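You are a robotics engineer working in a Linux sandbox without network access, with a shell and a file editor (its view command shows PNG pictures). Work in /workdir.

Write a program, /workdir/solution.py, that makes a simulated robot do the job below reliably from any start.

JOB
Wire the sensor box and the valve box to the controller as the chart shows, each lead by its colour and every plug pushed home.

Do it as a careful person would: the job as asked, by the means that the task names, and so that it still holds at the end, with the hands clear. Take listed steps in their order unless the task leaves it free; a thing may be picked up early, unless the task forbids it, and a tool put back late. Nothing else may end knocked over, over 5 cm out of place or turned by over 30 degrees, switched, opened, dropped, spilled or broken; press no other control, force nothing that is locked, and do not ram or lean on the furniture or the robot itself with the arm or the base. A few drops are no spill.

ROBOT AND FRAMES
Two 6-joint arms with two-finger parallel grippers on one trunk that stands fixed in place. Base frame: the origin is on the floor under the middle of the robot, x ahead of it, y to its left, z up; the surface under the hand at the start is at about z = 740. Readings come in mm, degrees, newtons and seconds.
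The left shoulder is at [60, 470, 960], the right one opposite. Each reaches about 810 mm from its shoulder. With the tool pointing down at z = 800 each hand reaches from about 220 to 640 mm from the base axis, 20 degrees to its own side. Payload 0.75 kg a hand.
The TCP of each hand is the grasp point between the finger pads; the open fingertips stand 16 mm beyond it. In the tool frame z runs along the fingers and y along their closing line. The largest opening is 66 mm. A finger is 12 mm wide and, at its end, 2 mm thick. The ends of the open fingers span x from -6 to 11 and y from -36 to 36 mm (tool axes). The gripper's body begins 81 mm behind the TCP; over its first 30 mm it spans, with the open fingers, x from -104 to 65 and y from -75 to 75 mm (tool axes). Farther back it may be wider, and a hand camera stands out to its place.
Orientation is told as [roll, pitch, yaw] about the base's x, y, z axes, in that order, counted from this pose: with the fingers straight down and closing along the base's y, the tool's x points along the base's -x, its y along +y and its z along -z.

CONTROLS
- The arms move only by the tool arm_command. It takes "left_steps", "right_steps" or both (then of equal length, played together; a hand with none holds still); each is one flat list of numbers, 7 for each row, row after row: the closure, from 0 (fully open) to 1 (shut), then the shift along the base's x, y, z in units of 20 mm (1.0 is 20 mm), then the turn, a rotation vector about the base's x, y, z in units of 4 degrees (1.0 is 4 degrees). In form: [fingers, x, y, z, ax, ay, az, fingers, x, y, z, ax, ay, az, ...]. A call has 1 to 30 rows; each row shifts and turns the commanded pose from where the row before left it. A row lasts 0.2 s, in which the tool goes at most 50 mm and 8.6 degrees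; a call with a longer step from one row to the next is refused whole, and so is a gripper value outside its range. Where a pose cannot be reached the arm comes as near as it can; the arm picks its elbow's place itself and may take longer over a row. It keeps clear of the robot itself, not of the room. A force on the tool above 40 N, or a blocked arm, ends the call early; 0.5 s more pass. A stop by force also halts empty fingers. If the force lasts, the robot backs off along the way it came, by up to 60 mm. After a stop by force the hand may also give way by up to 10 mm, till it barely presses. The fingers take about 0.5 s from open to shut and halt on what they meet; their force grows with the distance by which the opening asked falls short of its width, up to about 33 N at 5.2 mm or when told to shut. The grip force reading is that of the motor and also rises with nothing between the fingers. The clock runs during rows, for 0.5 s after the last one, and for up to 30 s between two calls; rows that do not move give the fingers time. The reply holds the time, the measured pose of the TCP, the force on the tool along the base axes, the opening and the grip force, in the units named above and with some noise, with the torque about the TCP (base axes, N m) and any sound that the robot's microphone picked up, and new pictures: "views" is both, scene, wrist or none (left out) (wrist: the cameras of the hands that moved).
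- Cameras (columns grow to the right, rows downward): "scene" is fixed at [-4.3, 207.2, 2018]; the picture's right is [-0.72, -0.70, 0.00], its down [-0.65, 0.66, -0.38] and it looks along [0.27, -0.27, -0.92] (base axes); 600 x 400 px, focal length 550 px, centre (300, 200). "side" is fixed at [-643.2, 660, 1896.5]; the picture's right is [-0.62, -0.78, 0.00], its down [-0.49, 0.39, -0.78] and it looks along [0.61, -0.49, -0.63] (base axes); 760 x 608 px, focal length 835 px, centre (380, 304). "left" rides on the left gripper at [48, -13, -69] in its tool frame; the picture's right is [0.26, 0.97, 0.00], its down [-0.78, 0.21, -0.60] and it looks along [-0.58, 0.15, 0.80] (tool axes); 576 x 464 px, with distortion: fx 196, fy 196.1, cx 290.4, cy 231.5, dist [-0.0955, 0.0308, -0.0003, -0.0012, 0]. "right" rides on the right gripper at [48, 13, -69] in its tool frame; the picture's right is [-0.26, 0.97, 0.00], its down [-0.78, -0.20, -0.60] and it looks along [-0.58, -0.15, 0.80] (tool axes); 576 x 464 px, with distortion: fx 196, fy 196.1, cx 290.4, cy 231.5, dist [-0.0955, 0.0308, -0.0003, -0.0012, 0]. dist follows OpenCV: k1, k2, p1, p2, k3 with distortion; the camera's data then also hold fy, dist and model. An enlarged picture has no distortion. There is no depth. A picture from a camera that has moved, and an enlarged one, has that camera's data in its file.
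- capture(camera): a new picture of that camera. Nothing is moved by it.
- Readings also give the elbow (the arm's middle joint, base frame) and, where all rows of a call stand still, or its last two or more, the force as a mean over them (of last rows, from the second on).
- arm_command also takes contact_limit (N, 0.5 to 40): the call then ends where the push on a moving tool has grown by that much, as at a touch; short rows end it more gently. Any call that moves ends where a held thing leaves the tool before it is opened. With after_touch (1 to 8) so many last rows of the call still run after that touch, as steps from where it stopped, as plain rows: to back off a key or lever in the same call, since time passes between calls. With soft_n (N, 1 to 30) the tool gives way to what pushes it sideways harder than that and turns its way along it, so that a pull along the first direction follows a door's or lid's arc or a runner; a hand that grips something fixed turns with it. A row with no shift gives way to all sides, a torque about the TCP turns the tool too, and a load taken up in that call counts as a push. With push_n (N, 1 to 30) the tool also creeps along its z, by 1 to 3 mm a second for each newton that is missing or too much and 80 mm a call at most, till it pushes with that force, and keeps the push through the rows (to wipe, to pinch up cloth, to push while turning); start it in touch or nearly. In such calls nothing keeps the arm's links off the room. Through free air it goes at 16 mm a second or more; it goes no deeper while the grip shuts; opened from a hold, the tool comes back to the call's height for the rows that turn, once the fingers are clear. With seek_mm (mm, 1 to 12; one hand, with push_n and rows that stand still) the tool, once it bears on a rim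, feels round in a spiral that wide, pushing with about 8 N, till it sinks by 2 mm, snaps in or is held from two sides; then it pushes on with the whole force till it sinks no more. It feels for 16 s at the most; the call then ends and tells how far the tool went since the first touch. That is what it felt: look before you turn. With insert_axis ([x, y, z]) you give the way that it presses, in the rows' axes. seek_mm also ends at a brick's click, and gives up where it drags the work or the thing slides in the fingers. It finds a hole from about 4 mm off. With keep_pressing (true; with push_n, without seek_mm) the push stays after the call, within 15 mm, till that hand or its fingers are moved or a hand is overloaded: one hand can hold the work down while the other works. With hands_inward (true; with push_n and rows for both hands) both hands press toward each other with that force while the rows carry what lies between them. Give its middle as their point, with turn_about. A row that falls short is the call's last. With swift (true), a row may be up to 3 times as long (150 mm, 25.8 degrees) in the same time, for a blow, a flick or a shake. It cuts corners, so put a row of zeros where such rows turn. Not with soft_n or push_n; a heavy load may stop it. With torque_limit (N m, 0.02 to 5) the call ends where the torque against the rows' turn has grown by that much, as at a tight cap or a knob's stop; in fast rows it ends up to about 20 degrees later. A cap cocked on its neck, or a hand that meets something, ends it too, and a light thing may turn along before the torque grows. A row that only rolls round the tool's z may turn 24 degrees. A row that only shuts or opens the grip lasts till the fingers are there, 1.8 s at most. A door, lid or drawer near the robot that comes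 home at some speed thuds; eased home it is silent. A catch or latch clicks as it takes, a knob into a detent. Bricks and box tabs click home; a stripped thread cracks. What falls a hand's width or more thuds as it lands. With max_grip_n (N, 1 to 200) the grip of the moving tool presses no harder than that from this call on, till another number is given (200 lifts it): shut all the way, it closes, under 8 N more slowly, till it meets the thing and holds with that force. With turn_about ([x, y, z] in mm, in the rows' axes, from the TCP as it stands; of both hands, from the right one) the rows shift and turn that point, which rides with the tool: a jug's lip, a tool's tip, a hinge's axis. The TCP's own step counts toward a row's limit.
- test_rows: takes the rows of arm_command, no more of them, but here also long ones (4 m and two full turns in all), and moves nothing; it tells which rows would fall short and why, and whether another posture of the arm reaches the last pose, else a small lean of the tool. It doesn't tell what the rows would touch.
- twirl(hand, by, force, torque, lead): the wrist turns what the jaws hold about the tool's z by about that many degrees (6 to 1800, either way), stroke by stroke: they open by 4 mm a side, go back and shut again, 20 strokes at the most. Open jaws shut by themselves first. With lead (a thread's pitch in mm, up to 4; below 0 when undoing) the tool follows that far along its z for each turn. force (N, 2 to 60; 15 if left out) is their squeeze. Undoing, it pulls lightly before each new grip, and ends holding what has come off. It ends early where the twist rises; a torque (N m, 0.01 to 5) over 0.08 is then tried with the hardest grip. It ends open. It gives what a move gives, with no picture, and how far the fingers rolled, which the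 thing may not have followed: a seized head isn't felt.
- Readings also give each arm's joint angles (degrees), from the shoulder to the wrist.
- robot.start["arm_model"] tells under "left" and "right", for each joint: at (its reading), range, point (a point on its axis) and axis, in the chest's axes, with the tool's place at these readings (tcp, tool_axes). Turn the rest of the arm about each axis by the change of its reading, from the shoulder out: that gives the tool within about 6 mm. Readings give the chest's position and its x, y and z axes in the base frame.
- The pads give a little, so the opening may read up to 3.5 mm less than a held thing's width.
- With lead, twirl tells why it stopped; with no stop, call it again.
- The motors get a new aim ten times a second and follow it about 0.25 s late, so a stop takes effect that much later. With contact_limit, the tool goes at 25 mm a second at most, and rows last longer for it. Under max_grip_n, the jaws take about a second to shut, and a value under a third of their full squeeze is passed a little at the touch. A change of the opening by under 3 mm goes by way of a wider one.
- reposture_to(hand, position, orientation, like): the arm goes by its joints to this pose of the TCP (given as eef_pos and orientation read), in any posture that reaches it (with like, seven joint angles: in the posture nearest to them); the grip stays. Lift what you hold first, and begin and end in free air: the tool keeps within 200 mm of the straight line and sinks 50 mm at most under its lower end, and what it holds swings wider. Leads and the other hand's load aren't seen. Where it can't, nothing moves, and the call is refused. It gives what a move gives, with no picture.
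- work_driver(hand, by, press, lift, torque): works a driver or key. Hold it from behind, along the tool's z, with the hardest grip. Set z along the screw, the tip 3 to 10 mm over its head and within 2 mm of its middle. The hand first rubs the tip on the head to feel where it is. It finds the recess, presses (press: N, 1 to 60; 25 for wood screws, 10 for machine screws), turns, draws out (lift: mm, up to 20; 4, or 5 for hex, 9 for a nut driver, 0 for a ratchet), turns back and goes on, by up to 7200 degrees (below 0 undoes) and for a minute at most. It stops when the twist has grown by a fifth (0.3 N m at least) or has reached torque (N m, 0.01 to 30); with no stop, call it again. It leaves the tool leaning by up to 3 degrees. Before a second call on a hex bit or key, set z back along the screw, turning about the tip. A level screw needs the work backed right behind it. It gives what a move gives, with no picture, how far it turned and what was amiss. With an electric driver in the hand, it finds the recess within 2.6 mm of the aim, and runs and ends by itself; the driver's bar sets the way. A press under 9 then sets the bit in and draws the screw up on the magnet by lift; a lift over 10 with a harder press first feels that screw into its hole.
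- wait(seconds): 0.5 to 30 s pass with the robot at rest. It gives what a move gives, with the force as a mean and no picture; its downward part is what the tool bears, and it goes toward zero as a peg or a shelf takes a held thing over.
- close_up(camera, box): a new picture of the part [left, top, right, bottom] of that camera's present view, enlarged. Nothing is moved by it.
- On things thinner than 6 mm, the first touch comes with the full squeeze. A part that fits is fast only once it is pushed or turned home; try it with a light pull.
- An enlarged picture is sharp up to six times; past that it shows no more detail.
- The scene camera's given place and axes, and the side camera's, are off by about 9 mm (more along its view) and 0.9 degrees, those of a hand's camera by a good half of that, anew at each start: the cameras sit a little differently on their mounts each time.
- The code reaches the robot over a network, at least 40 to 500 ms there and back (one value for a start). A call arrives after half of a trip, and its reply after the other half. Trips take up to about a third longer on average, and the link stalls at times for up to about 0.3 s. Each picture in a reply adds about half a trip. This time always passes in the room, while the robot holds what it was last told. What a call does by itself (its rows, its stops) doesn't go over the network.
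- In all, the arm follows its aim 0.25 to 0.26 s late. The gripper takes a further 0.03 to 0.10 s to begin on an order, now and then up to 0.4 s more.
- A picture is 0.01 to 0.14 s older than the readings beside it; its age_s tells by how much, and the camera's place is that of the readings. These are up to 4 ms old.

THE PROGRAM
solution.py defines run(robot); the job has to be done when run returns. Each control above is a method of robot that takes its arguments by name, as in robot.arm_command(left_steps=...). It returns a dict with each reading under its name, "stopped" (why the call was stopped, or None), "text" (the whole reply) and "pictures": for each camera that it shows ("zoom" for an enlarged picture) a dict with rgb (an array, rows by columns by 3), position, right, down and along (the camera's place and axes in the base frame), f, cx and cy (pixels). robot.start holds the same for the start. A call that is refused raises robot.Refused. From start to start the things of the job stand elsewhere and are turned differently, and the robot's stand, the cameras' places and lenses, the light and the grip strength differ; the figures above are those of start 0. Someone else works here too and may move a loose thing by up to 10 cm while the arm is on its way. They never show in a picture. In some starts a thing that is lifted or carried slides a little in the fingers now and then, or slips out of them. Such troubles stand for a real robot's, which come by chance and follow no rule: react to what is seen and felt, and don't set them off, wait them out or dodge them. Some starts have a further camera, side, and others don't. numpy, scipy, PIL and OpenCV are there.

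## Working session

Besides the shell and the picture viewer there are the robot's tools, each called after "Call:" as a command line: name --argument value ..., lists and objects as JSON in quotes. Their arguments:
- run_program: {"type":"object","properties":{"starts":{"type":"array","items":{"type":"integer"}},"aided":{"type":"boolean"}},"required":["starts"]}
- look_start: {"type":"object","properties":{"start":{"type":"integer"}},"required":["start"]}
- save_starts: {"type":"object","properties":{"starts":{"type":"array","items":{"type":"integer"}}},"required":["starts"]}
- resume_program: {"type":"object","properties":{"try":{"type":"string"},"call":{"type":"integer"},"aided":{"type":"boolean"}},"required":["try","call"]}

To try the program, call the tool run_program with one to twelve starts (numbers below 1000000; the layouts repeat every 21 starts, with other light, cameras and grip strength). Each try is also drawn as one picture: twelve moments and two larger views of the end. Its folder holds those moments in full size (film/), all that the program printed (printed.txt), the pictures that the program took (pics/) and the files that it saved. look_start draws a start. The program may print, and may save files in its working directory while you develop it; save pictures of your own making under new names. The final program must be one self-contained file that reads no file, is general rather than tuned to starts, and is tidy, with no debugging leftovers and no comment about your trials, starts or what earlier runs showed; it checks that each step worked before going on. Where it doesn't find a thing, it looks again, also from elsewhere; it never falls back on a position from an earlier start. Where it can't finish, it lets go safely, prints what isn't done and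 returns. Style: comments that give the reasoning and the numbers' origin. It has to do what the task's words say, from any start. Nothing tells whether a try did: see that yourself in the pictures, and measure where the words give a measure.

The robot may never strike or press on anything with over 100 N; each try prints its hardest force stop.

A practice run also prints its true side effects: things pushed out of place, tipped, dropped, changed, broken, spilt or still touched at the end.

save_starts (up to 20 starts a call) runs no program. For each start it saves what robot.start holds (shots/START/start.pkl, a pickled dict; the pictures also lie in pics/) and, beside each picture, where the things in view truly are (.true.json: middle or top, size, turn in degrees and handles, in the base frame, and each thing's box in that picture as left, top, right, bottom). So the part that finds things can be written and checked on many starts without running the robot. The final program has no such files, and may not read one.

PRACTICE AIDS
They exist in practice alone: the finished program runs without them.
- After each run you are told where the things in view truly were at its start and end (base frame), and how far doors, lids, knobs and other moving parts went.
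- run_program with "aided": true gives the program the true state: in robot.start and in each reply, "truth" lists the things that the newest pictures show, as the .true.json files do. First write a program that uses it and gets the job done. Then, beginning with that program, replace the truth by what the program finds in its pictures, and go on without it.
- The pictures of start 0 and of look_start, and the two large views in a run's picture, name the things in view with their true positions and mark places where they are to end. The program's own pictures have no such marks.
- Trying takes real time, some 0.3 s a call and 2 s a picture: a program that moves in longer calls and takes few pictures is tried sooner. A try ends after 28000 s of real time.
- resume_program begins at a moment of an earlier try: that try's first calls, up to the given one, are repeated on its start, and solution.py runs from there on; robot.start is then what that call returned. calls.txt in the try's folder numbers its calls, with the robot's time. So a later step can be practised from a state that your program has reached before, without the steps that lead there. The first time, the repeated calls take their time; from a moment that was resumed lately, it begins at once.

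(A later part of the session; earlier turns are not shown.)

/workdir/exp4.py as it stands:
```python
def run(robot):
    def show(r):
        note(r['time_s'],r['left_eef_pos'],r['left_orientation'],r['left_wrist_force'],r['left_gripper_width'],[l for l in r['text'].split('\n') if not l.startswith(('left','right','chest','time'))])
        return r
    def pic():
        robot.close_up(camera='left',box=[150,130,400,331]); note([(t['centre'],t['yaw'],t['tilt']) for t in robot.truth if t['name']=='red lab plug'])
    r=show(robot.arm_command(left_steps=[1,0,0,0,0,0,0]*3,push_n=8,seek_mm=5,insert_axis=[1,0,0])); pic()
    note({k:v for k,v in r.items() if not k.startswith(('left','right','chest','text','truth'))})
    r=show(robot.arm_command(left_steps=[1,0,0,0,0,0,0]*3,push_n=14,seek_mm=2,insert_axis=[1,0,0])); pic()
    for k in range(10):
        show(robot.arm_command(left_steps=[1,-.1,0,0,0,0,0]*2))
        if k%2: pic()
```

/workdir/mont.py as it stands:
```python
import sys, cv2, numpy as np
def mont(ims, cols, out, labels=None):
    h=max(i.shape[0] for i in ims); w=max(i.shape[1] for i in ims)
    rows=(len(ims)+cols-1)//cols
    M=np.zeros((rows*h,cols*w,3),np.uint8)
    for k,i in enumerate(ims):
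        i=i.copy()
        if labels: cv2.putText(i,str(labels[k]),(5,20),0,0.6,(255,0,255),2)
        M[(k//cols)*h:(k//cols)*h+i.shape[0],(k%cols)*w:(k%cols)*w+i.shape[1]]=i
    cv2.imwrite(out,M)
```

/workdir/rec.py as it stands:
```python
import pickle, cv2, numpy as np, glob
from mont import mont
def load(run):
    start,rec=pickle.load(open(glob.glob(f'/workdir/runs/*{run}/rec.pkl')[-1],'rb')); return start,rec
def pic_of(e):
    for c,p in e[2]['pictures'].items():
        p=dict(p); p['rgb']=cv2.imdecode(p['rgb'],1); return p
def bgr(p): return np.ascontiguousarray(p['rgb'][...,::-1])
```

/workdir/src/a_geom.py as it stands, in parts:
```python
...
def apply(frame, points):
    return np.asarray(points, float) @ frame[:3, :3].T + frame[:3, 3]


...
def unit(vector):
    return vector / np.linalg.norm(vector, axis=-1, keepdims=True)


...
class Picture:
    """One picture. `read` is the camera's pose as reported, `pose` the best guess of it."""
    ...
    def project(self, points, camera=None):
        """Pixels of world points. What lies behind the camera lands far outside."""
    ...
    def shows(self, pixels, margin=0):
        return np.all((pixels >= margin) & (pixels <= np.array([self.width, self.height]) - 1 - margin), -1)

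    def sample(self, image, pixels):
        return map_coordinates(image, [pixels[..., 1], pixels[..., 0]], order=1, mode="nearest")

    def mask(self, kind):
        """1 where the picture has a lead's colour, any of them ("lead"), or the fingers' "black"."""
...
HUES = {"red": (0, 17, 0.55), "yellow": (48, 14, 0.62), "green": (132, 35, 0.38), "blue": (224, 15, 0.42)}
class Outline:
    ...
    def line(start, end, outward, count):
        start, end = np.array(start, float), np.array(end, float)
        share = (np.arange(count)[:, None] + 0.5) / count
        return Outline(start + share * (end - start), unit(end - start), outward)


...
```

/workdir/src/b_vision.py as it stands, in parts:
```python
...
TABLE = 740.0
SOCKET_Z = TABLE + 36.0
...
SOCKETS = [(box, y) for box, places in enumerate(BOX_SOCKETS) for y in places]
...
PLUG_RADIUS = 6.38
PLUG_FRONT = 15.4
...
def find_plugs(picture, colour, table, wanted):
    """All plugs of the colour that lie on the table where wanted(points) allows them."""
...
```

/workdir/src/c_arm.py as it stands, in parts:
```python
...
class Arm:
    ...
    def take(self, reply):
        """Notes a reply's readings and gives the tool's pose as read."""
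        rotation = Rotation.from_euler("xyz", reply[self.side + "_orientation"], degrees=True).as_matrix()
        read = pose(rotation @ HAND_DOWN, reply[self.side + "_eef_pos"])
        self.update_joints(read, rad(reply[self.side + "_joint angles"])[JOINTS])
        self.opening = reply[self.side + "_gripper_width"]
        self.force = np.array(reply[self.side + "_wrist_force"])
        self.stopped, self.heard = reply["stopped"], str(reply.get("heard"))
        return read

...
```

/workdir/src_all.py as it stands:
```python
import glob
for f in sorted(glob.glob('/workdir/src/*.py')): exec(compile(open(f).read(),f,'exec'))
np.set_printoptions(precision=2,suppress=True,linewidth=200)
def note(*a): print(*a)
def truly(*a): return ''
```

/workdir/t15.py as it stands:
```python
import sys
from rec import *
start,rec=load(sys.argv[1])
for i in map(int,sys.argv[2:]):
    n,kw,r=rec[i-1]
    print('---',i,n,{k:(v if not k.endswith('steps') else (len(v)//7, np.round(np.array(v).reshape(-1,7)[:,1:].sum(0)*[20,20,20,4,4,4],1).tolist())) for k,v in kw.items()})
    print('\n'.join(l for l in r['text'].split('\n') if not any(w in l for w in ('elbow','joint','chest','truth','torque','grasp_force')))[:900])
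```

View /workdir/runs/011_start7/film.png

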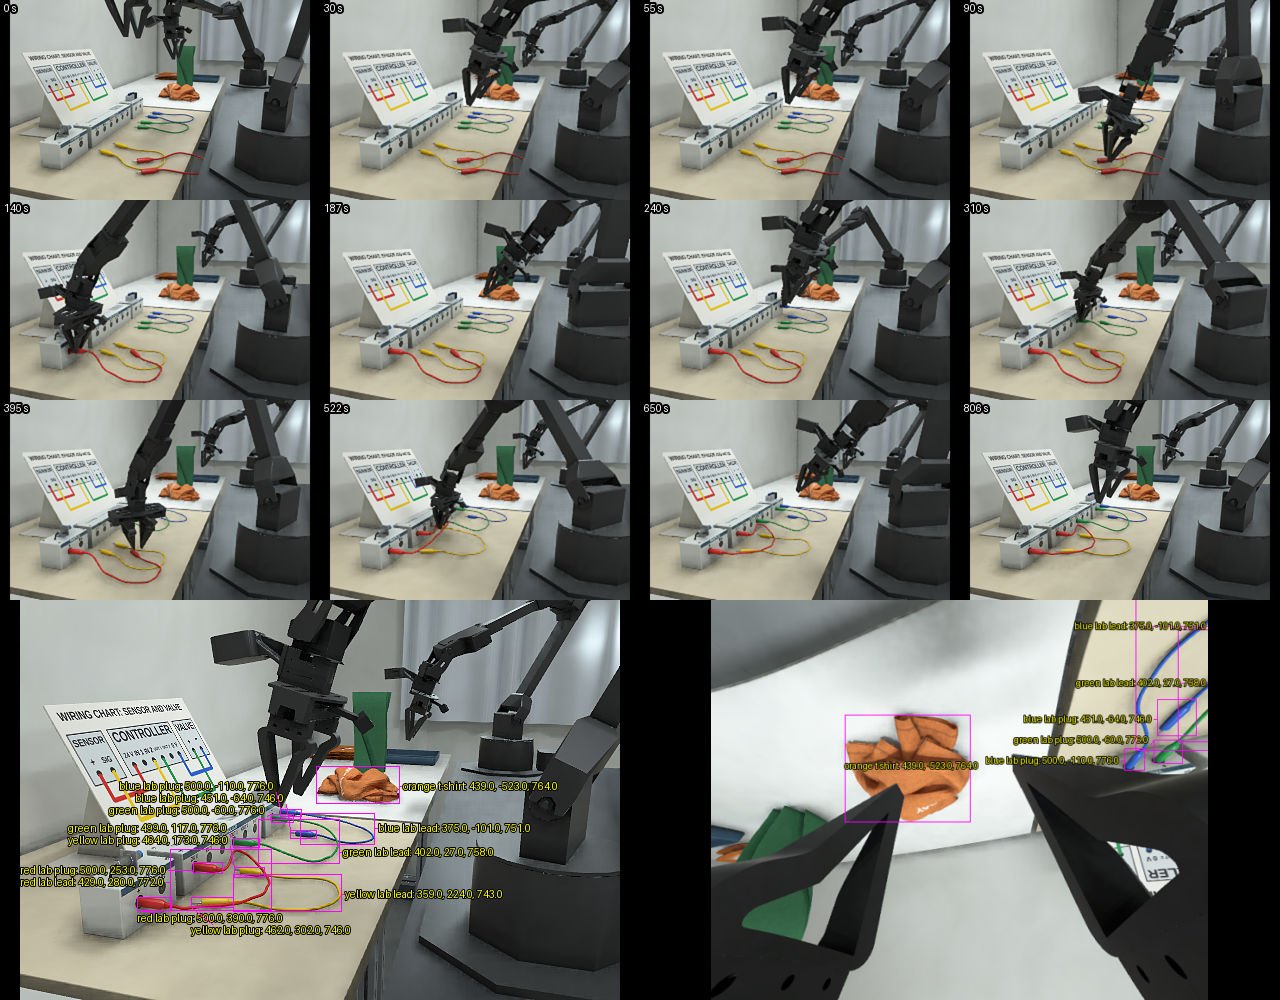

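```bash
cd /workdir && grep "hover" runs/011_start7/log.txt | cut -c1-200 | sed -n '1p;3p;10,17p'; cat > sheet.py <<'E'
# sheet.py run cols scale calls...: montage of the pictures of these calls (a-b ranges allowed), turned upright
import sys
from rec import *
start,rec=load(sys.argv[1]); cols=int(sys.argv[2]); sc=float(sys.argv[3]); want=set()
for a in sys.argv[4:]:
    p=a.split('-'); want|=set(range(int(p[0]),int(p[-1])+1))
ims=[(i+1,bgr(pic_of(e))) for i,e in enumerate(rec) if i+1 in want and e[2]['pictures']]
mont([cv2.resize(cv2.rotate(m,cv2.ROTATE_180),(int(576*sc),int(464*sc)),interpolation=cv2.INTER_AREA) for i,m in ims],cols,'/workdir/v/a.png',[i for i,m in ims])
print(len(ims),ims[0][1].shape)
E
python3 sheet.py 011_start7 4 .55 28-35 45 100 153 158 169 179 196
```

```text
[35] hover yellow [448.31 253.48 735.52] [([455.9, 311.2, 746.2], -14, 85, 0.5), ([439.4, 253.4, 746.6], -15, 85, 0.0)] [(460, 309, 746, -16, 0), (443, 251, 746, -16, 0)]
[57] hover yellow [465.51 313.93 734.91] [([454.8, 311.3, 745.6], -15, 87, 0.0)] [(460, 309, 746, -16, 0), (443, 251, 746, -16, 0)]
[153] hover blue [447.23 -63.62 745.21] [] [(451, -64, 746, -1, 0), (500, -110, 776, 0, 1)]
[158] hover blue [447.9  -67.69 740.42] [] [(451, -64, 746, -1, 0), (500, -110, 776, 0, 1)]
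[163] hover blue [452.26 -66.13 742.34] [] [(451, -64, 746, -1, 0), (500, -110, 776, 1, 1)]
[169] hover yellow [471.24 330.6  730.93] [([453.9, 310.5, 746.3], -16, 66, 0.0)] [(460, 309, 746, -16, 0), (443, 251, 746, -16, 0)]
[174] hover yellow [443.68 252.81 737.49] [([453.4, 312.4, 744.0], -14, 85, 0.5), ([437.2, 254.5, 743.9], -15, 70, 0.48)] [(460, 309, 746, -16, 0), (443, 251, 746, -16, 0)]
[196] hover yellow [468.7  170.58 735.69] [([458.0, 175.0, 745.8], -6, 80, 0.0)] [(462, 302, 746, 24, 0), (464, 173, 746, -7, 0)]
[201] hover yellow [467.27 169.86 733.62] [([456.7, 175.2, 743.6], -6, 85, 0.0)] [(462, 302, 746, 24, 0), (464, 173, 746, -7, 0)]
[206] hover yellow [469.51 169.95 735.81] [([457.2, 175.3, 744.7], -6, 87, 0.0)] [(462, 302, 746, 24, 0), (464, 173, 746, -7, 0)]
12 (461, 576, 3)
```

View /workdir/v/a.png

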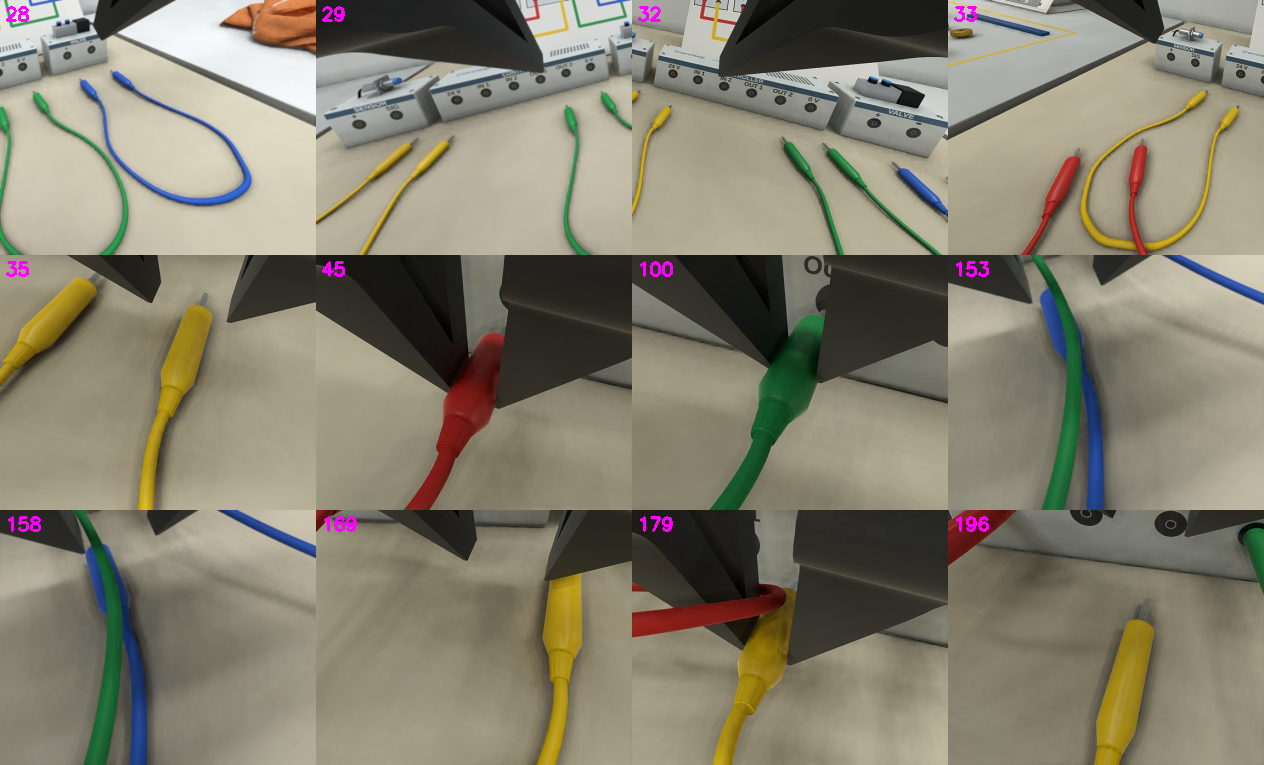

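```bash
cd /workdir && ls shots/0 shots/0/pics && cat > t16.py <<'E'
from src_all import *
import pickle,json
from mont import mont
ims=[]
for s in range(21):
    st=pickle.load(open(f'shots/{s}/start.pkl','rb'))
    cam='side' if 'side' in st['pictures'] else 'scene'
    p=Picture(st['pictures'][cam])
    X,Y=np.meshgrid(np.arange(600,220,-2.),np.arange(480,-330,-2.),indexing='ij')
    px=p.project(np.stack([X,Y,0*X+743],-1)).astype(np.float32)
    ims.append(cv2.remap(st['pictures'][cam]['rgb'][...,::-1].copy(),px[...,0],px[...,1],cv2.INTER_CUBIC))
mont(ims,3,'v/a.png',list(range(21)))
E
python3 t16.py
```

```text
shots/0:
pics
start.pkl

shots/0/pics:
000_left.json
000_left.png
000_left.true.json
000_right.json
000_right.png
000_right.true.json
000_scene.json
000_scene.png
000_scene.true.json
000_side.json
000_side.png
000_side.true.json
```

View /workdir/v/a.png

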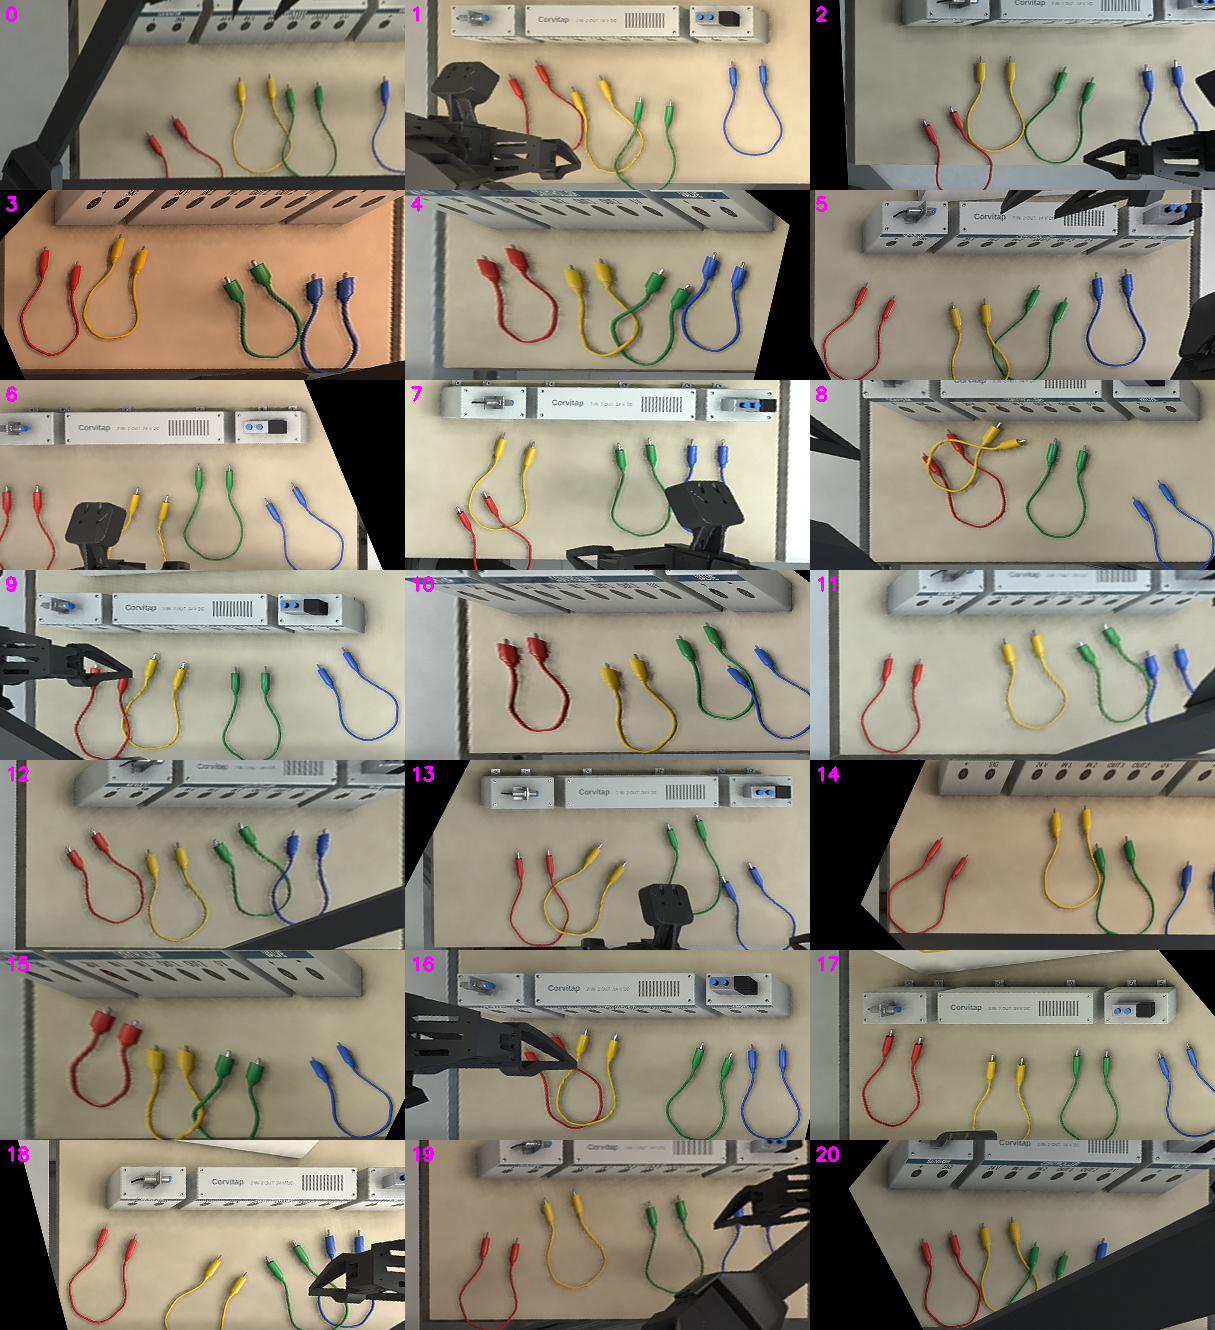

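```bash
cd /workdir && cat > t17.py <<'E'
import sys,re
from rec import *
np.set_printoptions(precision=1,suppress=True,linewidth=200)
for run in sys.argv[1:]:
    start,rec=load(run)
    log=open(glob.glob(f'/workdir/runs/*{run}/log.txt')[-1]).read().split('\n')
    tips={int(l[1:l.index(']')]):l[l.index('tip')+4:] for l in log if '] tip' in l}
    for i,(n,kw,r) in enumerate(rec):
        if 'push_n' in kw and i in tips:
            s='left' if 'left_steps' in kw else 'right'
            p=rec[i-1][2]; a=np.array(p[s+'_eef_pos']); b=np.array(r[s+'_eef_pos']); w=np.array(r.get(f'the {s} tool went since the first touch',[np.nan]*3),float)
            print(run[4:],i+1,s[0],a.round(),'tip',tips[i],'toTouch',b-w-a,'went',w,'dOri',np.array(r[s+'_orientation'])-p[s+'_orientation'],'dt %.0f'%(r['time_s']-p['time_s']),'elb',round(p[s+'_joint angles'][3]),r.get('heard'))
E
python3 t17.py 011_start1 011_start3 011_start7 011_start13
```

```text
start1 47 l [476. 298. 787.] tip [-2.88  0.84 -0.21] toTouch [ 5.6 -2.2 -0.2] went [12.8  0.5  0.7] dOri [ 1.   2.2 -0.3] dt 5 elb 116 snap
start1 66 l [477.  26. 790.] tip [-4.7   0.11  1.52] toTouch [ 5.5 -5.8  3. ] went [8.7 5.1 2.7] dOri [ 1.9  3.4 -4.2] dt 10 elb 70 None
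start1 85 l [476.  65. 787.] tip [-3.38 -1.71 -0.44] toTouch [ 4.2 -4.7  7.5] went [ 8.8  6.9 -0.2] dOri [ 0.4  3.1 -3. ] dt 15 elb 72 None
start1 106 l [475. 246. 787.] tip [-2.85 -0.87 -0.3 ] toTouch [ 8.1 -0.1 -0.5] went [ 9.5 -0.2  1.5] dOri [ 1.8  2.5 -1. ] dt 9 elb 109 snap
start1 125 r [ 474. -150.  787.] tip [-3.27  0.02  0.76] toTouch [ 5.4  2.2 -3. ] went [ 2.2 -1.2 -2. ] dOri [-0.9  1.6  1. ] dt 18 elb 95 None
start1 134 r [ 485. -153.  797.] tip [0.94 1.26 8.06] toTouch [ 0.8 -0.4 -1.4] went [ 4.1 -0.4 -2.7] dOri [-0.1  2.2  0.9] dt 17 elb 84 None
start1 164 r [475. -63. 794.] tip [-3.16  1.2   4.58] toTouch [ 3.3  2.8 -2. ] went [0.7 0.1 0.2] dOri [-0.9  1.9  1.7] dt 18 elb 76 None
start1 173 r [479. -69. 792.] tip [-0.06 -3.69  2.91] toTouch [ 1.   1.5 -0.1] went [13.7  2.3 -2.4] dOri [-0.2  1.1 -0.2] dt 4 elb 73 snap
start1 195 r [ 480. -154.  788.] tip [-2.3   0.53 -0.19] toTouch [ 8.5 -1.6 -3.2] went [10.5 -0.5  3.2] dOri [-1.4  3.6  1.1] dt 13 elb 84 snap
start1 211 r [ 476. -200.  790.] tip [-3.05  1.35  0.1 ] toTouch [11.8 -1.8  0. ] went [ 6.2  0.  -0.1] dOri [-0.7  1.2  0.5] dt 7 elb 104 snap
start1 229 l [476. 158. 786.] tip [-2.8  -0.79 -0.42] toTouch [ 4.4 -1.1 -0. ] went [9.9 0.9 0.6] dOri [ 1.5  1.3 -1.4] dt 5 elb 94 None
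start3 57 r [ 481. -108.  790.] tip [-3.33  0.16  0.4 ] toTouch [11.3  0.1 -0.6] went [ 6.4 -0.3  0.6] dOri [-1.1  1.8  1.4] dt 5 elb 82 snap
start3 73 r [478. -25. 786.] tip [-2.72  0.04 -0.6 ] toTouch [3.2 3.4 4.6] went [ 0.6  0.2 -1.6] dOri [-0.2  0.9  1.2] dt 18 elb 68 None
start3 78 r [483. -25. 788.] tip [1.06 0.26 1.28] toTouch [ 5.9 -0.2 -1.3] went [6.7 0.3 0.5] dOri [-0.4  0.9  0.1] dt 5 elb 67 snap
start3 94 r [ 479. -159.  786.] tip [-3.95 -0.66 -1.33] toTouch [ 3.4  0.8 -0.8] went [14.2 -0.4  3.6] dOri [-1.5  3.8  1.4] dt 9 elb 94 snap
start3 113 l [476.  64. 794.] tip [-3.3  -0.78  0.67] toTouch [13.3  0.9 -1.5] went [ 6.7 -0.5  0.3] dOri [ 1.3  2.6 -0.6] dt 6 elb 69 snap
start7 48 l [476. 392. 786.] tip [-3.3   0.56 -0.85] toTouch [ 4.7 -1.8 -2.7] went [11.3  1.8  8.5] dOri [ 0.6  5.3 -1.2] dt 15 elb 120 None
start7 84 r [ 478. -108.  791.] tip [-3.72  0.32  0.06] toTouch [11.  -0.1 -0.6] went [ 6.5 -0.2  0.6] dOri [-1.   1.7  1.2] dt 7 elb 84 snap
start7 105 l [476. 117. 792.] tip [-3.94 -1.37  0.67] toTouch [ 4.2 -2.7 -0.6] went [9.2 5.1 2.6] dOri [ 1.   4.  -1.9] dt 10 elb 87 None
start7 123 l [480. -51. 787.] tip [-4.21 -0.88 -0.58] toTouch [ 5.  -1.7 -0.9] went [ 7.6 -1.1 -1.9] dOri [ 1.9  1.7 -3.1] dt 6 elb 64 None
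start7 145 l [481. 253. 788.] tip [-4.17 -1.12  0.56] toTouch [12.8  0.6 -1.6] went [ 6.4 -0.2  0.7] dOri [ 1.   3.3 -0.5] dt 8 elb 100 snap
start7 186 l [477. 167. 787.] tip [-4.98  4.6  -1.86] toTouch [ 2.2 -0.5  2.1] went [5.9 6.9 7.7] dOri [-0.7  2.7 -3.7] dt 17 elb 89 None
start13 45 l [476. 154. 786.] tip [-4.32 -1.44 -0.03] toTouch [ 4.9 -1.1 -0.4] went [13.5  1.1  1.6] dOri [ 1.4  2.5 -0.6] dt 7 elb 95 snap
start13 61 l [476. 291. 787.] tip [-4.39 -1.41  0.06] toTouch [ 6.2  0.1 -1.2] went [13.2  1.   0.9] dOri [ 1.5  2.8 -0.7] dt 5 elb 116 snap
start13 76 l [480. 241. 786.] tip [-2.68 -0.12 -0.14] toTouch [10.4 -0.1  0.3] went [6.5 0.1 0.6] dOri [ 0.7  1.8 -0.9] dt 5 elb 104 snap
start13 104 l [478.  65. 786.] tip [-3.22  1.06  0.65] toTouch [11.4 -1.5  0. ] went [ 6.5 -0.5  0.3] dOri [ 1.5  2.4 -1. ] dt 8 elb 72 snap
start13 126 r [ 482. -158.  789.] tip [-4.28  0.88  1.81] toTouch [ 9.5 -0.6 -1.9] went [6.5 0.1 0.6] dOri [-0.6  1.7  0.5] dt 7 elb 94 snap
start13 144 r [477.  18. 781.] tip [-5.04  1.51 -0.94] toTouch [5.5 5.5 8. ] went [ 1.3  0.7 -2.7] dOri [1.4 0.4 3.2] dt 18 elb 65 None
start13 153 r [484.  13. 791.] tip [ 0.64 -0.63  7.94] toTouch [-0.7  1.4 -0.4] went [ 2.4  0.5 -4.5] dOri [0.8 0.5 3.4] dt 17 elb 61 None
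start13 178 r [478.  16. 784.] tip [-4.82  1.05  0.61] toTouch [ 2.9  3.2 -2.4] went [ 1.3  0.1 -3.4] dOri [-1.   1.8  2.3] dt 18 elb 66 None
start13 187 r [482.  17. 792.] tip [-0.35  2.77 10.51] toTouch [-0.2  0.  -0.4] went [3.1 0.  1. ] dOri [-1.3  2.7  3.2] dt 17 elb 60 None
start13 243 r [487. -74. 790.] tip [0.54 0.18 6.24] toTouch [-0.4 -0.7  0.1] went [11.1  1.1 -1.7] dOri [0.8 1.8 1.5] dt 12 elb 67 None
start13 262 r [ 480. -207.  789.] tip [-2.6   0.32  0.81] toTouch [ 8.2 -0.8 -1. ] went [ 5.9 -0.3  0.3] dOri [-0.9  1.4  1. ] dt 4 elb 104 None
start13 284 r [480.  14. 787.] tip [-3.8   0.26  0.64] toTouch [ 3.   1.2 -1.7] went [14.3 -2.5  2.4] dOri [-2.   3.4  2.8] dt 8 elb 66 snap
```

```bash
cd /workdir
python3 - <<'E'
from rec import *
ims=[]
for r in ['011_start1','011_start3','011_start7','011_start13']:
    s,rec=load(r)
    k=[i for i,e in enumerate(rec) if e[2]['pictures']]
    ims+=[cv2.rotate(bgr(s['pictures']['left']),cv2.ROTATE_180)[100:,:]]
    ims+=[cv2.rotate(bgr(s['pictures']['right']),cv2.ROTATE_180)[100:,:]]
mont([cv2.resize(m,None,fx=.55,fy=.55,interpolation=cv2.INTER_AREA) for m in ims],4,'v/a.png',list(range(8)))
import json
for s in range(21):
    out=[]
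    for f in glob.glob(f'shots/{s}/pics/*.true.json'):
        d=json.load(open(f)); d=d if isinstance(d,list) else d.get('things',d)
        out+=[t for t in d if 'chart' in t['name']]
    print(s,{k:v for k,v in out[0].items() if k not in('box','name')} if out else None)
E
```

```text
0 {'centre': [731.0, -139.0, 873.0], 'size': [420.0, 193.0, 265.0], 'yaw': -79.0, 'tilt': 0, 'foot_top_z': [740.0, 1005.0]}
1 None
2 None
3 {'centre': [731.0, -25.0, 873.0], 'size': [420.0, 193.0, 265.0], 'yaw': -89.0, 'tilt': 0, 'foot_top_z': [740.0, 1005.0]}
4 None
5 {'centre': [674.0, 62.0, 873.0], 'size': [420.0, 193.0, 265.0], 'yaw': -86.0, 'tilt': 0, 'foot_top_z': [740.0, 1005.0]}
6 None
7 {'centre': [710.0, 43.0, 873.0], 'size': [420.0, 193.0, 265.0], 'yaw': -88.0, 'tilt': 0, 'foot_top_z': [740.0, 1005.0]}
8 {'centre': [746.0, -38.0, 873.0], 'size': [420.0, 193.0, 265.0], 'yaw': -85.0, 'tilt': 0, 'foot_top_z': [740.0, 1005.0]}
9 {'centre': [684.0, 109.0, 873.0], 'size': [420.0, 193.0, 265.0], 'yaw': -87.0, 'tilt': 0, 'foot_top_z': [740.0, 1005.0]}
10 {'centre': [710.0, 97.0, 873.0], 'size': [420.0, 193.0, 265.0], 'yaw': -91.0, 'tilt': 0, 'foot_top_z': [740.0, 1005.0]}
11 None
12 {'centre': [740.0, -61.0, 873.0], 'size': [420.0, 193.0, 265.0], 'yaw': -90.0, 'tilt': 0, 'foot_top_z': [740.0, 1005.0]}
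13 None
14 {'centre': [711.0, -124.0, 873.0], 'size': [420.0, 193.0, 265.0], 'yaw': -86.0, 'tilt': 0, 'foot_top_z': [740.0, 1005.0]}
15 {'centre': [728.0, 51.0, 873.0], 'size': [420.0, 193.0, 265.0], 'yaw': -94.0, 'tilt': 0, 'foot_top_z': [740.0, 1005.0]}
16 {'centre': [714.0, -75.0, 873.0], 'size': [420.0, 193.0, 265.0], 'yaw': -91.0, 'tilt': 0, 'foot_top_z': [740.0, 1005.0]}
17 {'centre': [670.0, 64.0, 873.0], 'size': [420.0, 193.0, 265.0], 'yaw': -83.0, 'tilt': 0, 'foot_top_z': [740.0, 1005.0]}
18 None
19 None
20 {'centre': [738.0, -11.0, 873.0], 'size': [420.0, 193.0, 265.0], 'yaw': -87.0, 'tilt': 0, 'foot_top_z': [740.0, 1005.0]}
```

View /workdir/v/a.png

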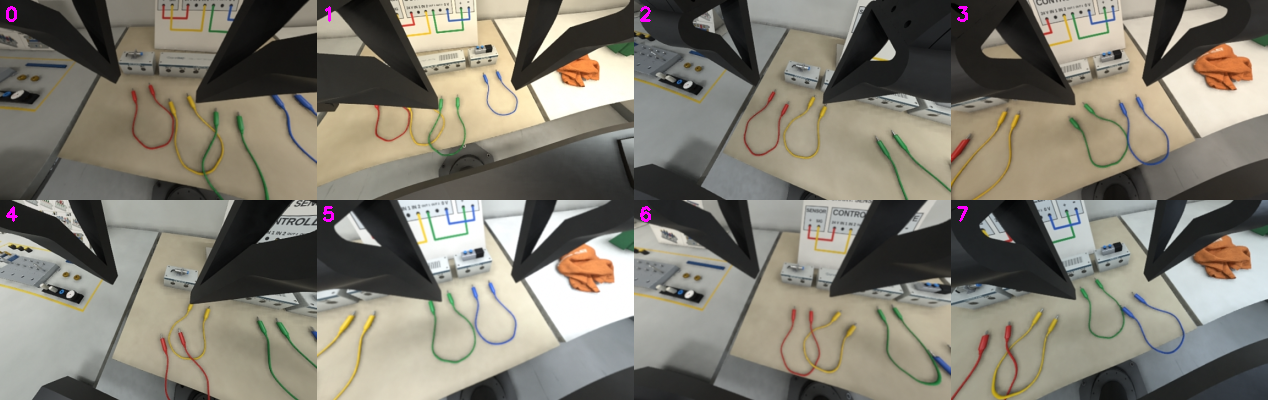

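```bash
cd /workdir && python3 - <<'E'
from rec import *
ims=[]
for r in ['011_start1','011_start3','011_start7','011_start13']:
    s,rec=load(r)
    k=[i for i,e in enumerate(rec) if e[2]['pictures']]
    ims+=[cv2.rotate(bgr(pic_of(rec[i])),cv2.ROTATE_180) for i in k[1:3]]
mont([cv2.resize(m,None,fx=.55,fy=.55,interpolation=cv2.INTER_AREA) for m in ims],4,'v/a.png',list(range(8)))
a=cv2.imread('v/a.png'); b=cv2.imread(sorted(glob.glob('runs/011_start7/film/*'))[0]); print(b.shape, sorted(glob.glob('runs/011_start7/film/*'))[:3])
s,rec=load('011_start1'); c=cv2.resize(cv2.rotate(bgr(s['pictures']['left']),cv2.ROTATE_180)[40:200,230:430],None,fx=2.5,fy=2.5,interpolation=cv2.INTER_CUBIC)
b=cv2.resize(b[:b.shape[0]*2//3,:b.shape[1]//2],(a.shape[1]-500,400))
cv2.imwrite('v/a.png',np.vstack([a,np.hstack([b,c])]))
E
```

```text
(400, 640, 3) ['runs/011_start7/film/00_0s.png', 'runs/011_start7/film/01_30s.png', 'runs/011_start7/film/02_55s.png']
```

View /workdir/v/a.png

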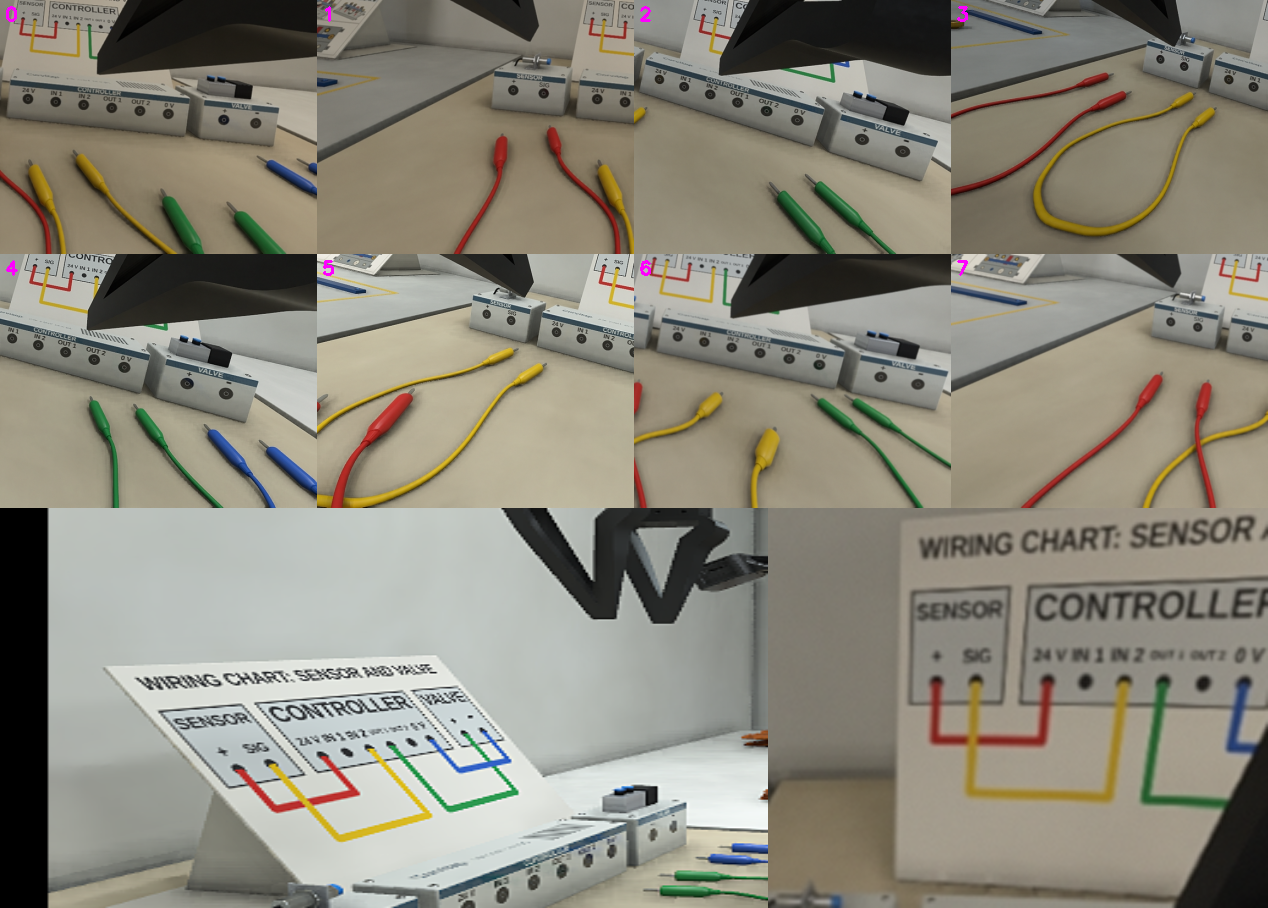

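```bash
cd /workdir && cat >> src/b_vision.py <<'E'


# ---------------------------------------------------------------- the cables

CABLE_RADIUS = 1.95


def find_cables(picture, colour, plug):
    """Points on the cables round a lying plug, in its frame. A cable may hang in the air, so its
    range is told by its thickness."""
    # The picture is redrawn as if aimed at the plug: off its axis, it stretches what it shows.
    view = unit(plug.middle - picture.eye)
    step, across = 0.0025, np.linalg.svd(view[None])[2][1:]
    rays = view + np.moveaxis(np.mgrid[-0.5:0.5:step, -0.5:0.5:step], 0, -1) @ across
    pixels = picture.project(picture.eye + 100 * rays)
    to_plug = np.linalg.inv(plug.frame)
    points = []
    for kind in HUES:
        own = ((picture.sample(picture.mask(kind), pixels) > 0.5) & picture.shows(pixels)).astype(np.uint8)
        thickness = cv2.distanceTransform(cv2.morphologyEx(own, cv2.MORPH_CLOSE, np.ones((3, 3))), cv2.DIST_L2, 0)
        ridge = (thickness > 3) & (thickness > cv2.dilate(thickness, np.ones((3, 3))) - 0.4)
        ways = rays[ridge] @ to_plug[:3, :3].T
        eye = apply(to_plug, picture.eye)
        ranges = CABLE_RADIUS / (step * thickness[ridge]) * np.sqrt(np.linalg.norm(ways, axis=1))
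        to_table = (eye[2] + PLUG_RADIUS - CABLE_RADIUS) / np.maximum(-ways[:, 2], 1e-3)
        # What seems to lie far under the table is a cable's sliver, and what is too high a plug.
        found = eye + ways * np.minimum(ranges, to_table)[:, None]
        keep = (ranges < 1.2 * to_table) & (found[:, 2] < 45)
        if kind == colour:
            level = eye + ways * (eye[2] / np.maximum(-ways[:, 2:], 1e-3))
            keep &= (abs(level[:, 1]) > PLUG_RADIUS + 1) | (level[:, 0] > PLUG_FRONT + 10)
        points.append(found[keep])
    return np.concatenate(points)
E
cat > t18.py <<'E'
from src_all import *
from rec import *
import sys
ims=[];labs=[]
def test(run,i,colour):
    start,rec=load(run); p=Picture(pic_of(rec[i-1]))
    pl=[]
    for t in (740,730,750,720,760):
        pl=find_plugs(p,colour,t,lambda x:np.ones(len(x),bool))
        if pl: break
    if not pl: print('none',run,i); return
    c=np.array([p.width,p.height])/2
    plug=min(pl,key=lambda q:np.linalg.norm(p.project(q.middle)-c))
    P=find_cables(p,colour,plug)
    im=np.ascontiguousarray(p.rgb[...,::-1].astype(np.uint8))
    for q,px in zip(P,p.project(apply(plug.frame,P))): cv2.circle(im,tuple(px.astype(int).tolist()),2,(255,0,255),-1)
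    top=np.full((232,400,3),255,np.uint8)
    for off,k in((70,1),(200,2)):
        cv2.rectangle(top,(200-31,off-13),(200+31,off+13),(180,180,180),1)
        for q in P: cv2.circle(top,(int(200+2*q[0]),int(off-2*q[k])),1,(0,0,255) if k==1 else (255,0,0),-1)
    cv2.line(top,(0,213),(400,213),(0,0,0))
    ims.append(np.hstack([cv2.resize(cv2.rotate(im,cv2.ROTATE_180),(230,232)),top])); labs.append(i)
import re
for run in ['011_start7','011_start13','011_start1']:
    L=[l for l in open(f'runs/{run}/log.txt') if '] hover' in l]
    for l in L:
        i=int(l[1:l.index(']')])
        if (run,i) in [('011_start7',k) for k in (40,132,174,211,169,216)] or (run=='011_start13' and i in (83,96,198,211)) or (run=='011_start1' and i<70 and i>55): test(run,i,l.split()[2])
    print(run,[int(l[1:l.index(']')]) for l in L])
mont(ims,2,'v/a.png',labs)
E
python3 t18.py
```

```text
011_start7 [35, 40, 57, 62, 67, 73, 92, 113, 132, 153, 158, 163, 169, 174, 196, 201, 206, 211, 216, 221, 226, 231, 236, 241, 247, 252, 257, 262, 268, 273]
011_start13 [37, 52, 68, 83, 96, 112, 133, 167, 197, 210, 223, 228, 251, 270, 275]
011_start1 [37, 54, 74, 93, 98, 114, 146, 151, 180, 185, 202, 219]
```

View /workdir/v/a.png

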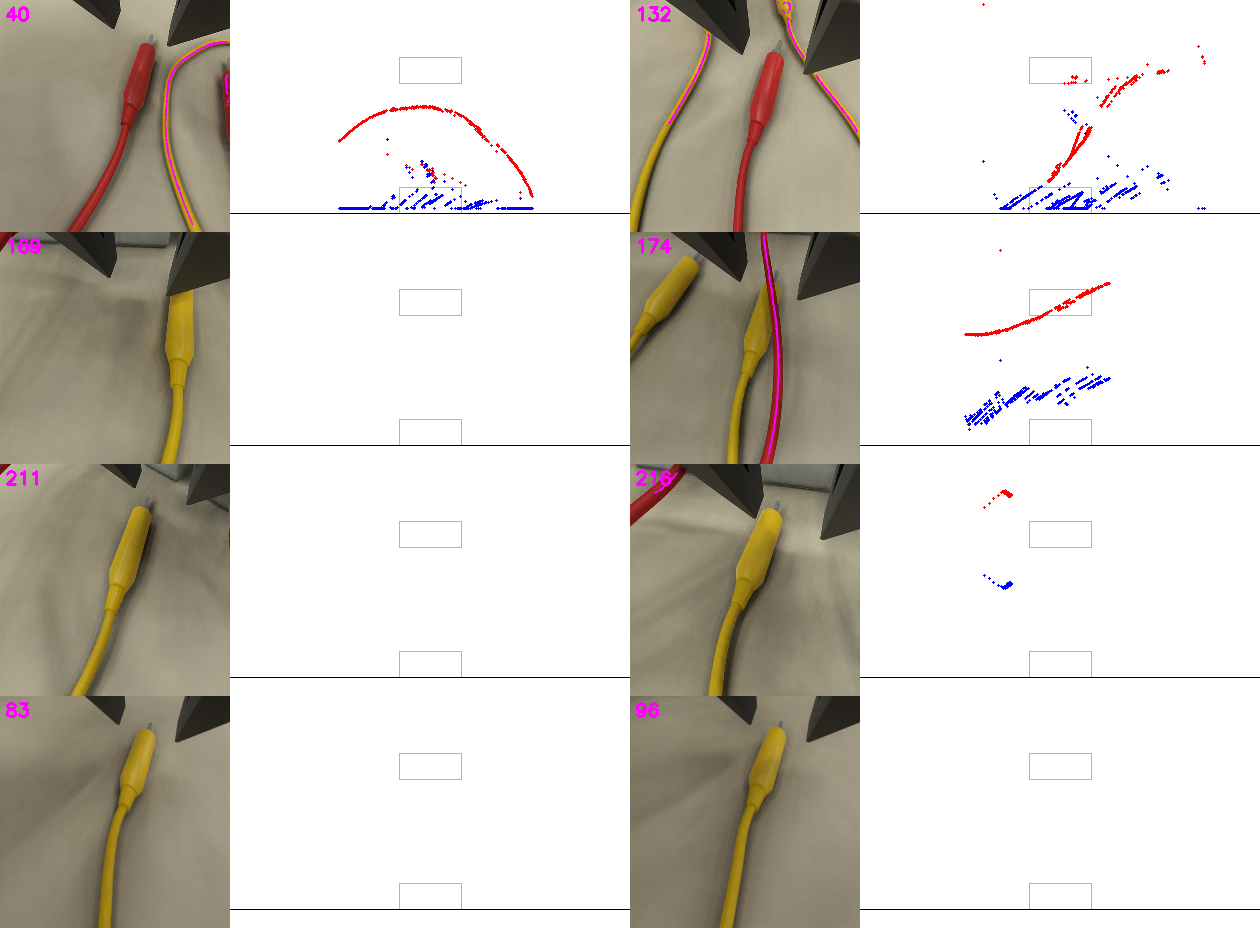

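```bash
cd /workdir && python3 - <<'E'
s=open('src/b_vision.py').read()
s=s[:s.index('\n\n# ---------------------------------------------------------------- the cables')]
s+='''

# ---------------------------------------------------------------- the cables

CABLE_RADIUS = 2.0


def find_cables(picture, colour, plug):
    """Points on the cables round a lying plug, in its frame. A cable may hang in the air, so its
    range is told by its thickness, to about 4 mm."""
    # Off its axis the picture stretches what it shows, so it is redrawn as if aimed at the plug.
    view = unit(plug.middle - picture.eye)
    step, across = 0.002, np.linalg.svd(view[None])[2][1:]
    rays = view + np.moveaxis(np.mgrid[-0.5:0.5:step, -0.5:0.5:step], 0, -1) @ across
    pixels = picture.project(picture.eye + 100 * rays)
    to_plug = np.linalg.inv(plug.frame)
    eye, block, points = apply(to_plug, picture.eye), np.ones((3, 3)), []
    for kind in HUES:
        own = ((picture.sample(picture.mask(kind), pixels) > 0.5) & picture.shows(pixels)).astype(np.uint8)
        thickness = cv2.distanceTransform(cv2.morphologyEx(own, cv2.MORPH_CLOSE, block), cv2.DIST_L2, 0)
        ridge = (thickness > 4) & (thickness > cv2.dilate(thickness, block) - 0.3)
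        total, count = (cv2.GaussianBlur(ridge * image, (0, 0), 10)[ridge] for image in (thickness, 1.0))
        ways = rays[ridge] @ to_plug[:3, :3].T
        ranges = CABLE_RADIUS / (step * total / count) * np.sqrt(np.linalg.norm(ways, axis=1))
        to_table = (eye[2] + PLUG_RADIUS - CABLE_RADIUS) / np.maximum(-ways[:, 2], 1e-3)
        # What seems far under the table is a sliver of a cable, and what is too high is a plug.
        found = eye + ways * np.minimum(ranges, to_table)[:, None]
        keep = (ranges < 1.2 * to_table) & (found[:, 2] < 45)
        if kind == colour:                   # not the plug itself, nor its own tail
            level = eye + ways * (eye[2] / np.maximum(-ways[:, 2:], 1e-3))
            keep &= (abs(level[:, 1]) > PLUG_RADIUS + 1) | (level[:, 0] > PLUG_FRONT + 10)
        points.append(found[keep])
    return np.concatenate(points)


# ---------------------------------------------------------------- the chart

def read_chart(pictures, row):
    """The two sockets that each colour joins, or None if the pictures don't show all of it.

    The chart has a dot for each socket, in the sockets' order, and each lead is a U under them."""
    # It leans back behind the boxes. On a plane about there, 1 mm a pixel, it appears upright.
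    up, left = np.mgrid[290:20:-1.0, 550:-550:-1.0]
    plane = apply(row.frame, np.stack([110 + 0.57 * up, left, 0.82 * up - (SOCKET_Z - TABLE)], -1))
    layers = {kind: np.zeros(up.shape, np.float32) for kind in (*HUES, "light")}
    for picture in pictures:
        pixels = picture.project(plane)
        shown = picture.shows(pixels)
        for kind, layer in layers.items():
            image = picture.rgb.max(axis=2) if kind == "light" else picture.mask(kind)
            layer[shown] = picture.sample(image, pixels[shown])
    paper = cv2.morphologyEx(layers["light"], cv2.MORPH_CLOSE, np.ones((31, 31)))
    dark = cv2.GaussianBlur(1 - layers["light"] / (paper + 1), (0, 0), 2.5)
    ends = {}
    for colour in HUES:
        line = layers[colour] > 0.5
        # Closing bridges the places where one line crosses another.
        count, labels = cv2.connectedComponents(cv2.morphologyEx(line.astype(np.uint8), cv2.MORPH_CLOSE, np.ones((17, 17))))
        for label in sorted(range(1, count), key=lambda label: -(labels == label).sum()):
            spots = np.argwhere(line & (labels == label))
            (top, first), (bottom, last) = spots.min(axis=0), spots.max(axis=0)
            if last - first < 30 or bottom - top < 25 or len(spots) > 0.6 * (last - first) * (bottom - top):
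                continue
            legs = [spots[side * (spots[:, 1] - (first + last) / 2) >= 0] for side in (-1, 1)]
            tips = [leg[leg[:, 0] < leg[:, 0].min() + 4].mean(axis=0) for leg in legs]
            if all(map_coordinates(dark, [[tip[0] - 5], [tip[1]]], order=1, mode="nearest")[0] > 0.25 for tip in tips):
                ends[colour] = tips
                break
    note('chart', ends)
    if len(ends) < len(HUES):
        return None
    # The dots without a line are the dark places on the straight line through the lines' ends.
    tips = np.concatenate(list(ends.values()))
    columns = np.arange(tips[:, 1].min(), tips[:, 1].max())
    rows = np.polyval(np.polyfit(tips[:, 1], tips[:, 0], 1), columns) - 2
    darkness = map_coordinates(dark, [rows, columns], order=1, mode="nearest")
    dots = list(tips[:, 1])
    for k in np.argsort(-darkness):
        if darkness[k] > 0.42 and min(abs(columns[k] - dot) for dot in dots) > 15:
            dots.append(columns[k])
    note('dots', np.sort(dots), darkness[np.clip(np.array(dots) - columns[0], 0, len(columns) - 1).astype(int)])
    if len(dots) != len(SOCKETS):
        return None
    return {colour: tuple(sorted(dots).index(tip[1]) for tip in pair) for colour, pair in ends.items()}
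'''
open('src/b_vision.py','w').write(s)
E
python3 t18.py && python3 - <<'E'
import pickle
s=pickle.load(open('/workdir/shots/0/start.pkl','rb'))
print(s['arm_model']['left']['range'], s['arm_model']['left']['at'])
E
```

```text
011_start7 [35, 40, 57, 62, 67, 73, 92, 113, 132, 153, 158, 163, 169, 174, 196, 201, 206, 211, 216, 221, 226, 231, 236, 241, 247, 252, 257, 262, 268, 273]
011_start13 [37, 52, 68, 83, 96, 112, 133, 167, 197, 210, 223, 228, 251, 270, 275]
011_start1 [37, 54, 74, 93, 98, 114, 146, 151, 180, 185, 202, 219]
[[-175.0, 175.0], [-104.0, 70.0], [0.0, 0.0], [2.0, 178.0], [-175.0, 175.0], [-105.0, 126.0], [-175.0, 175.0]] [53.13, 23.22, 0.0, 74.08, -0.04, 84.06, 52.91]
```

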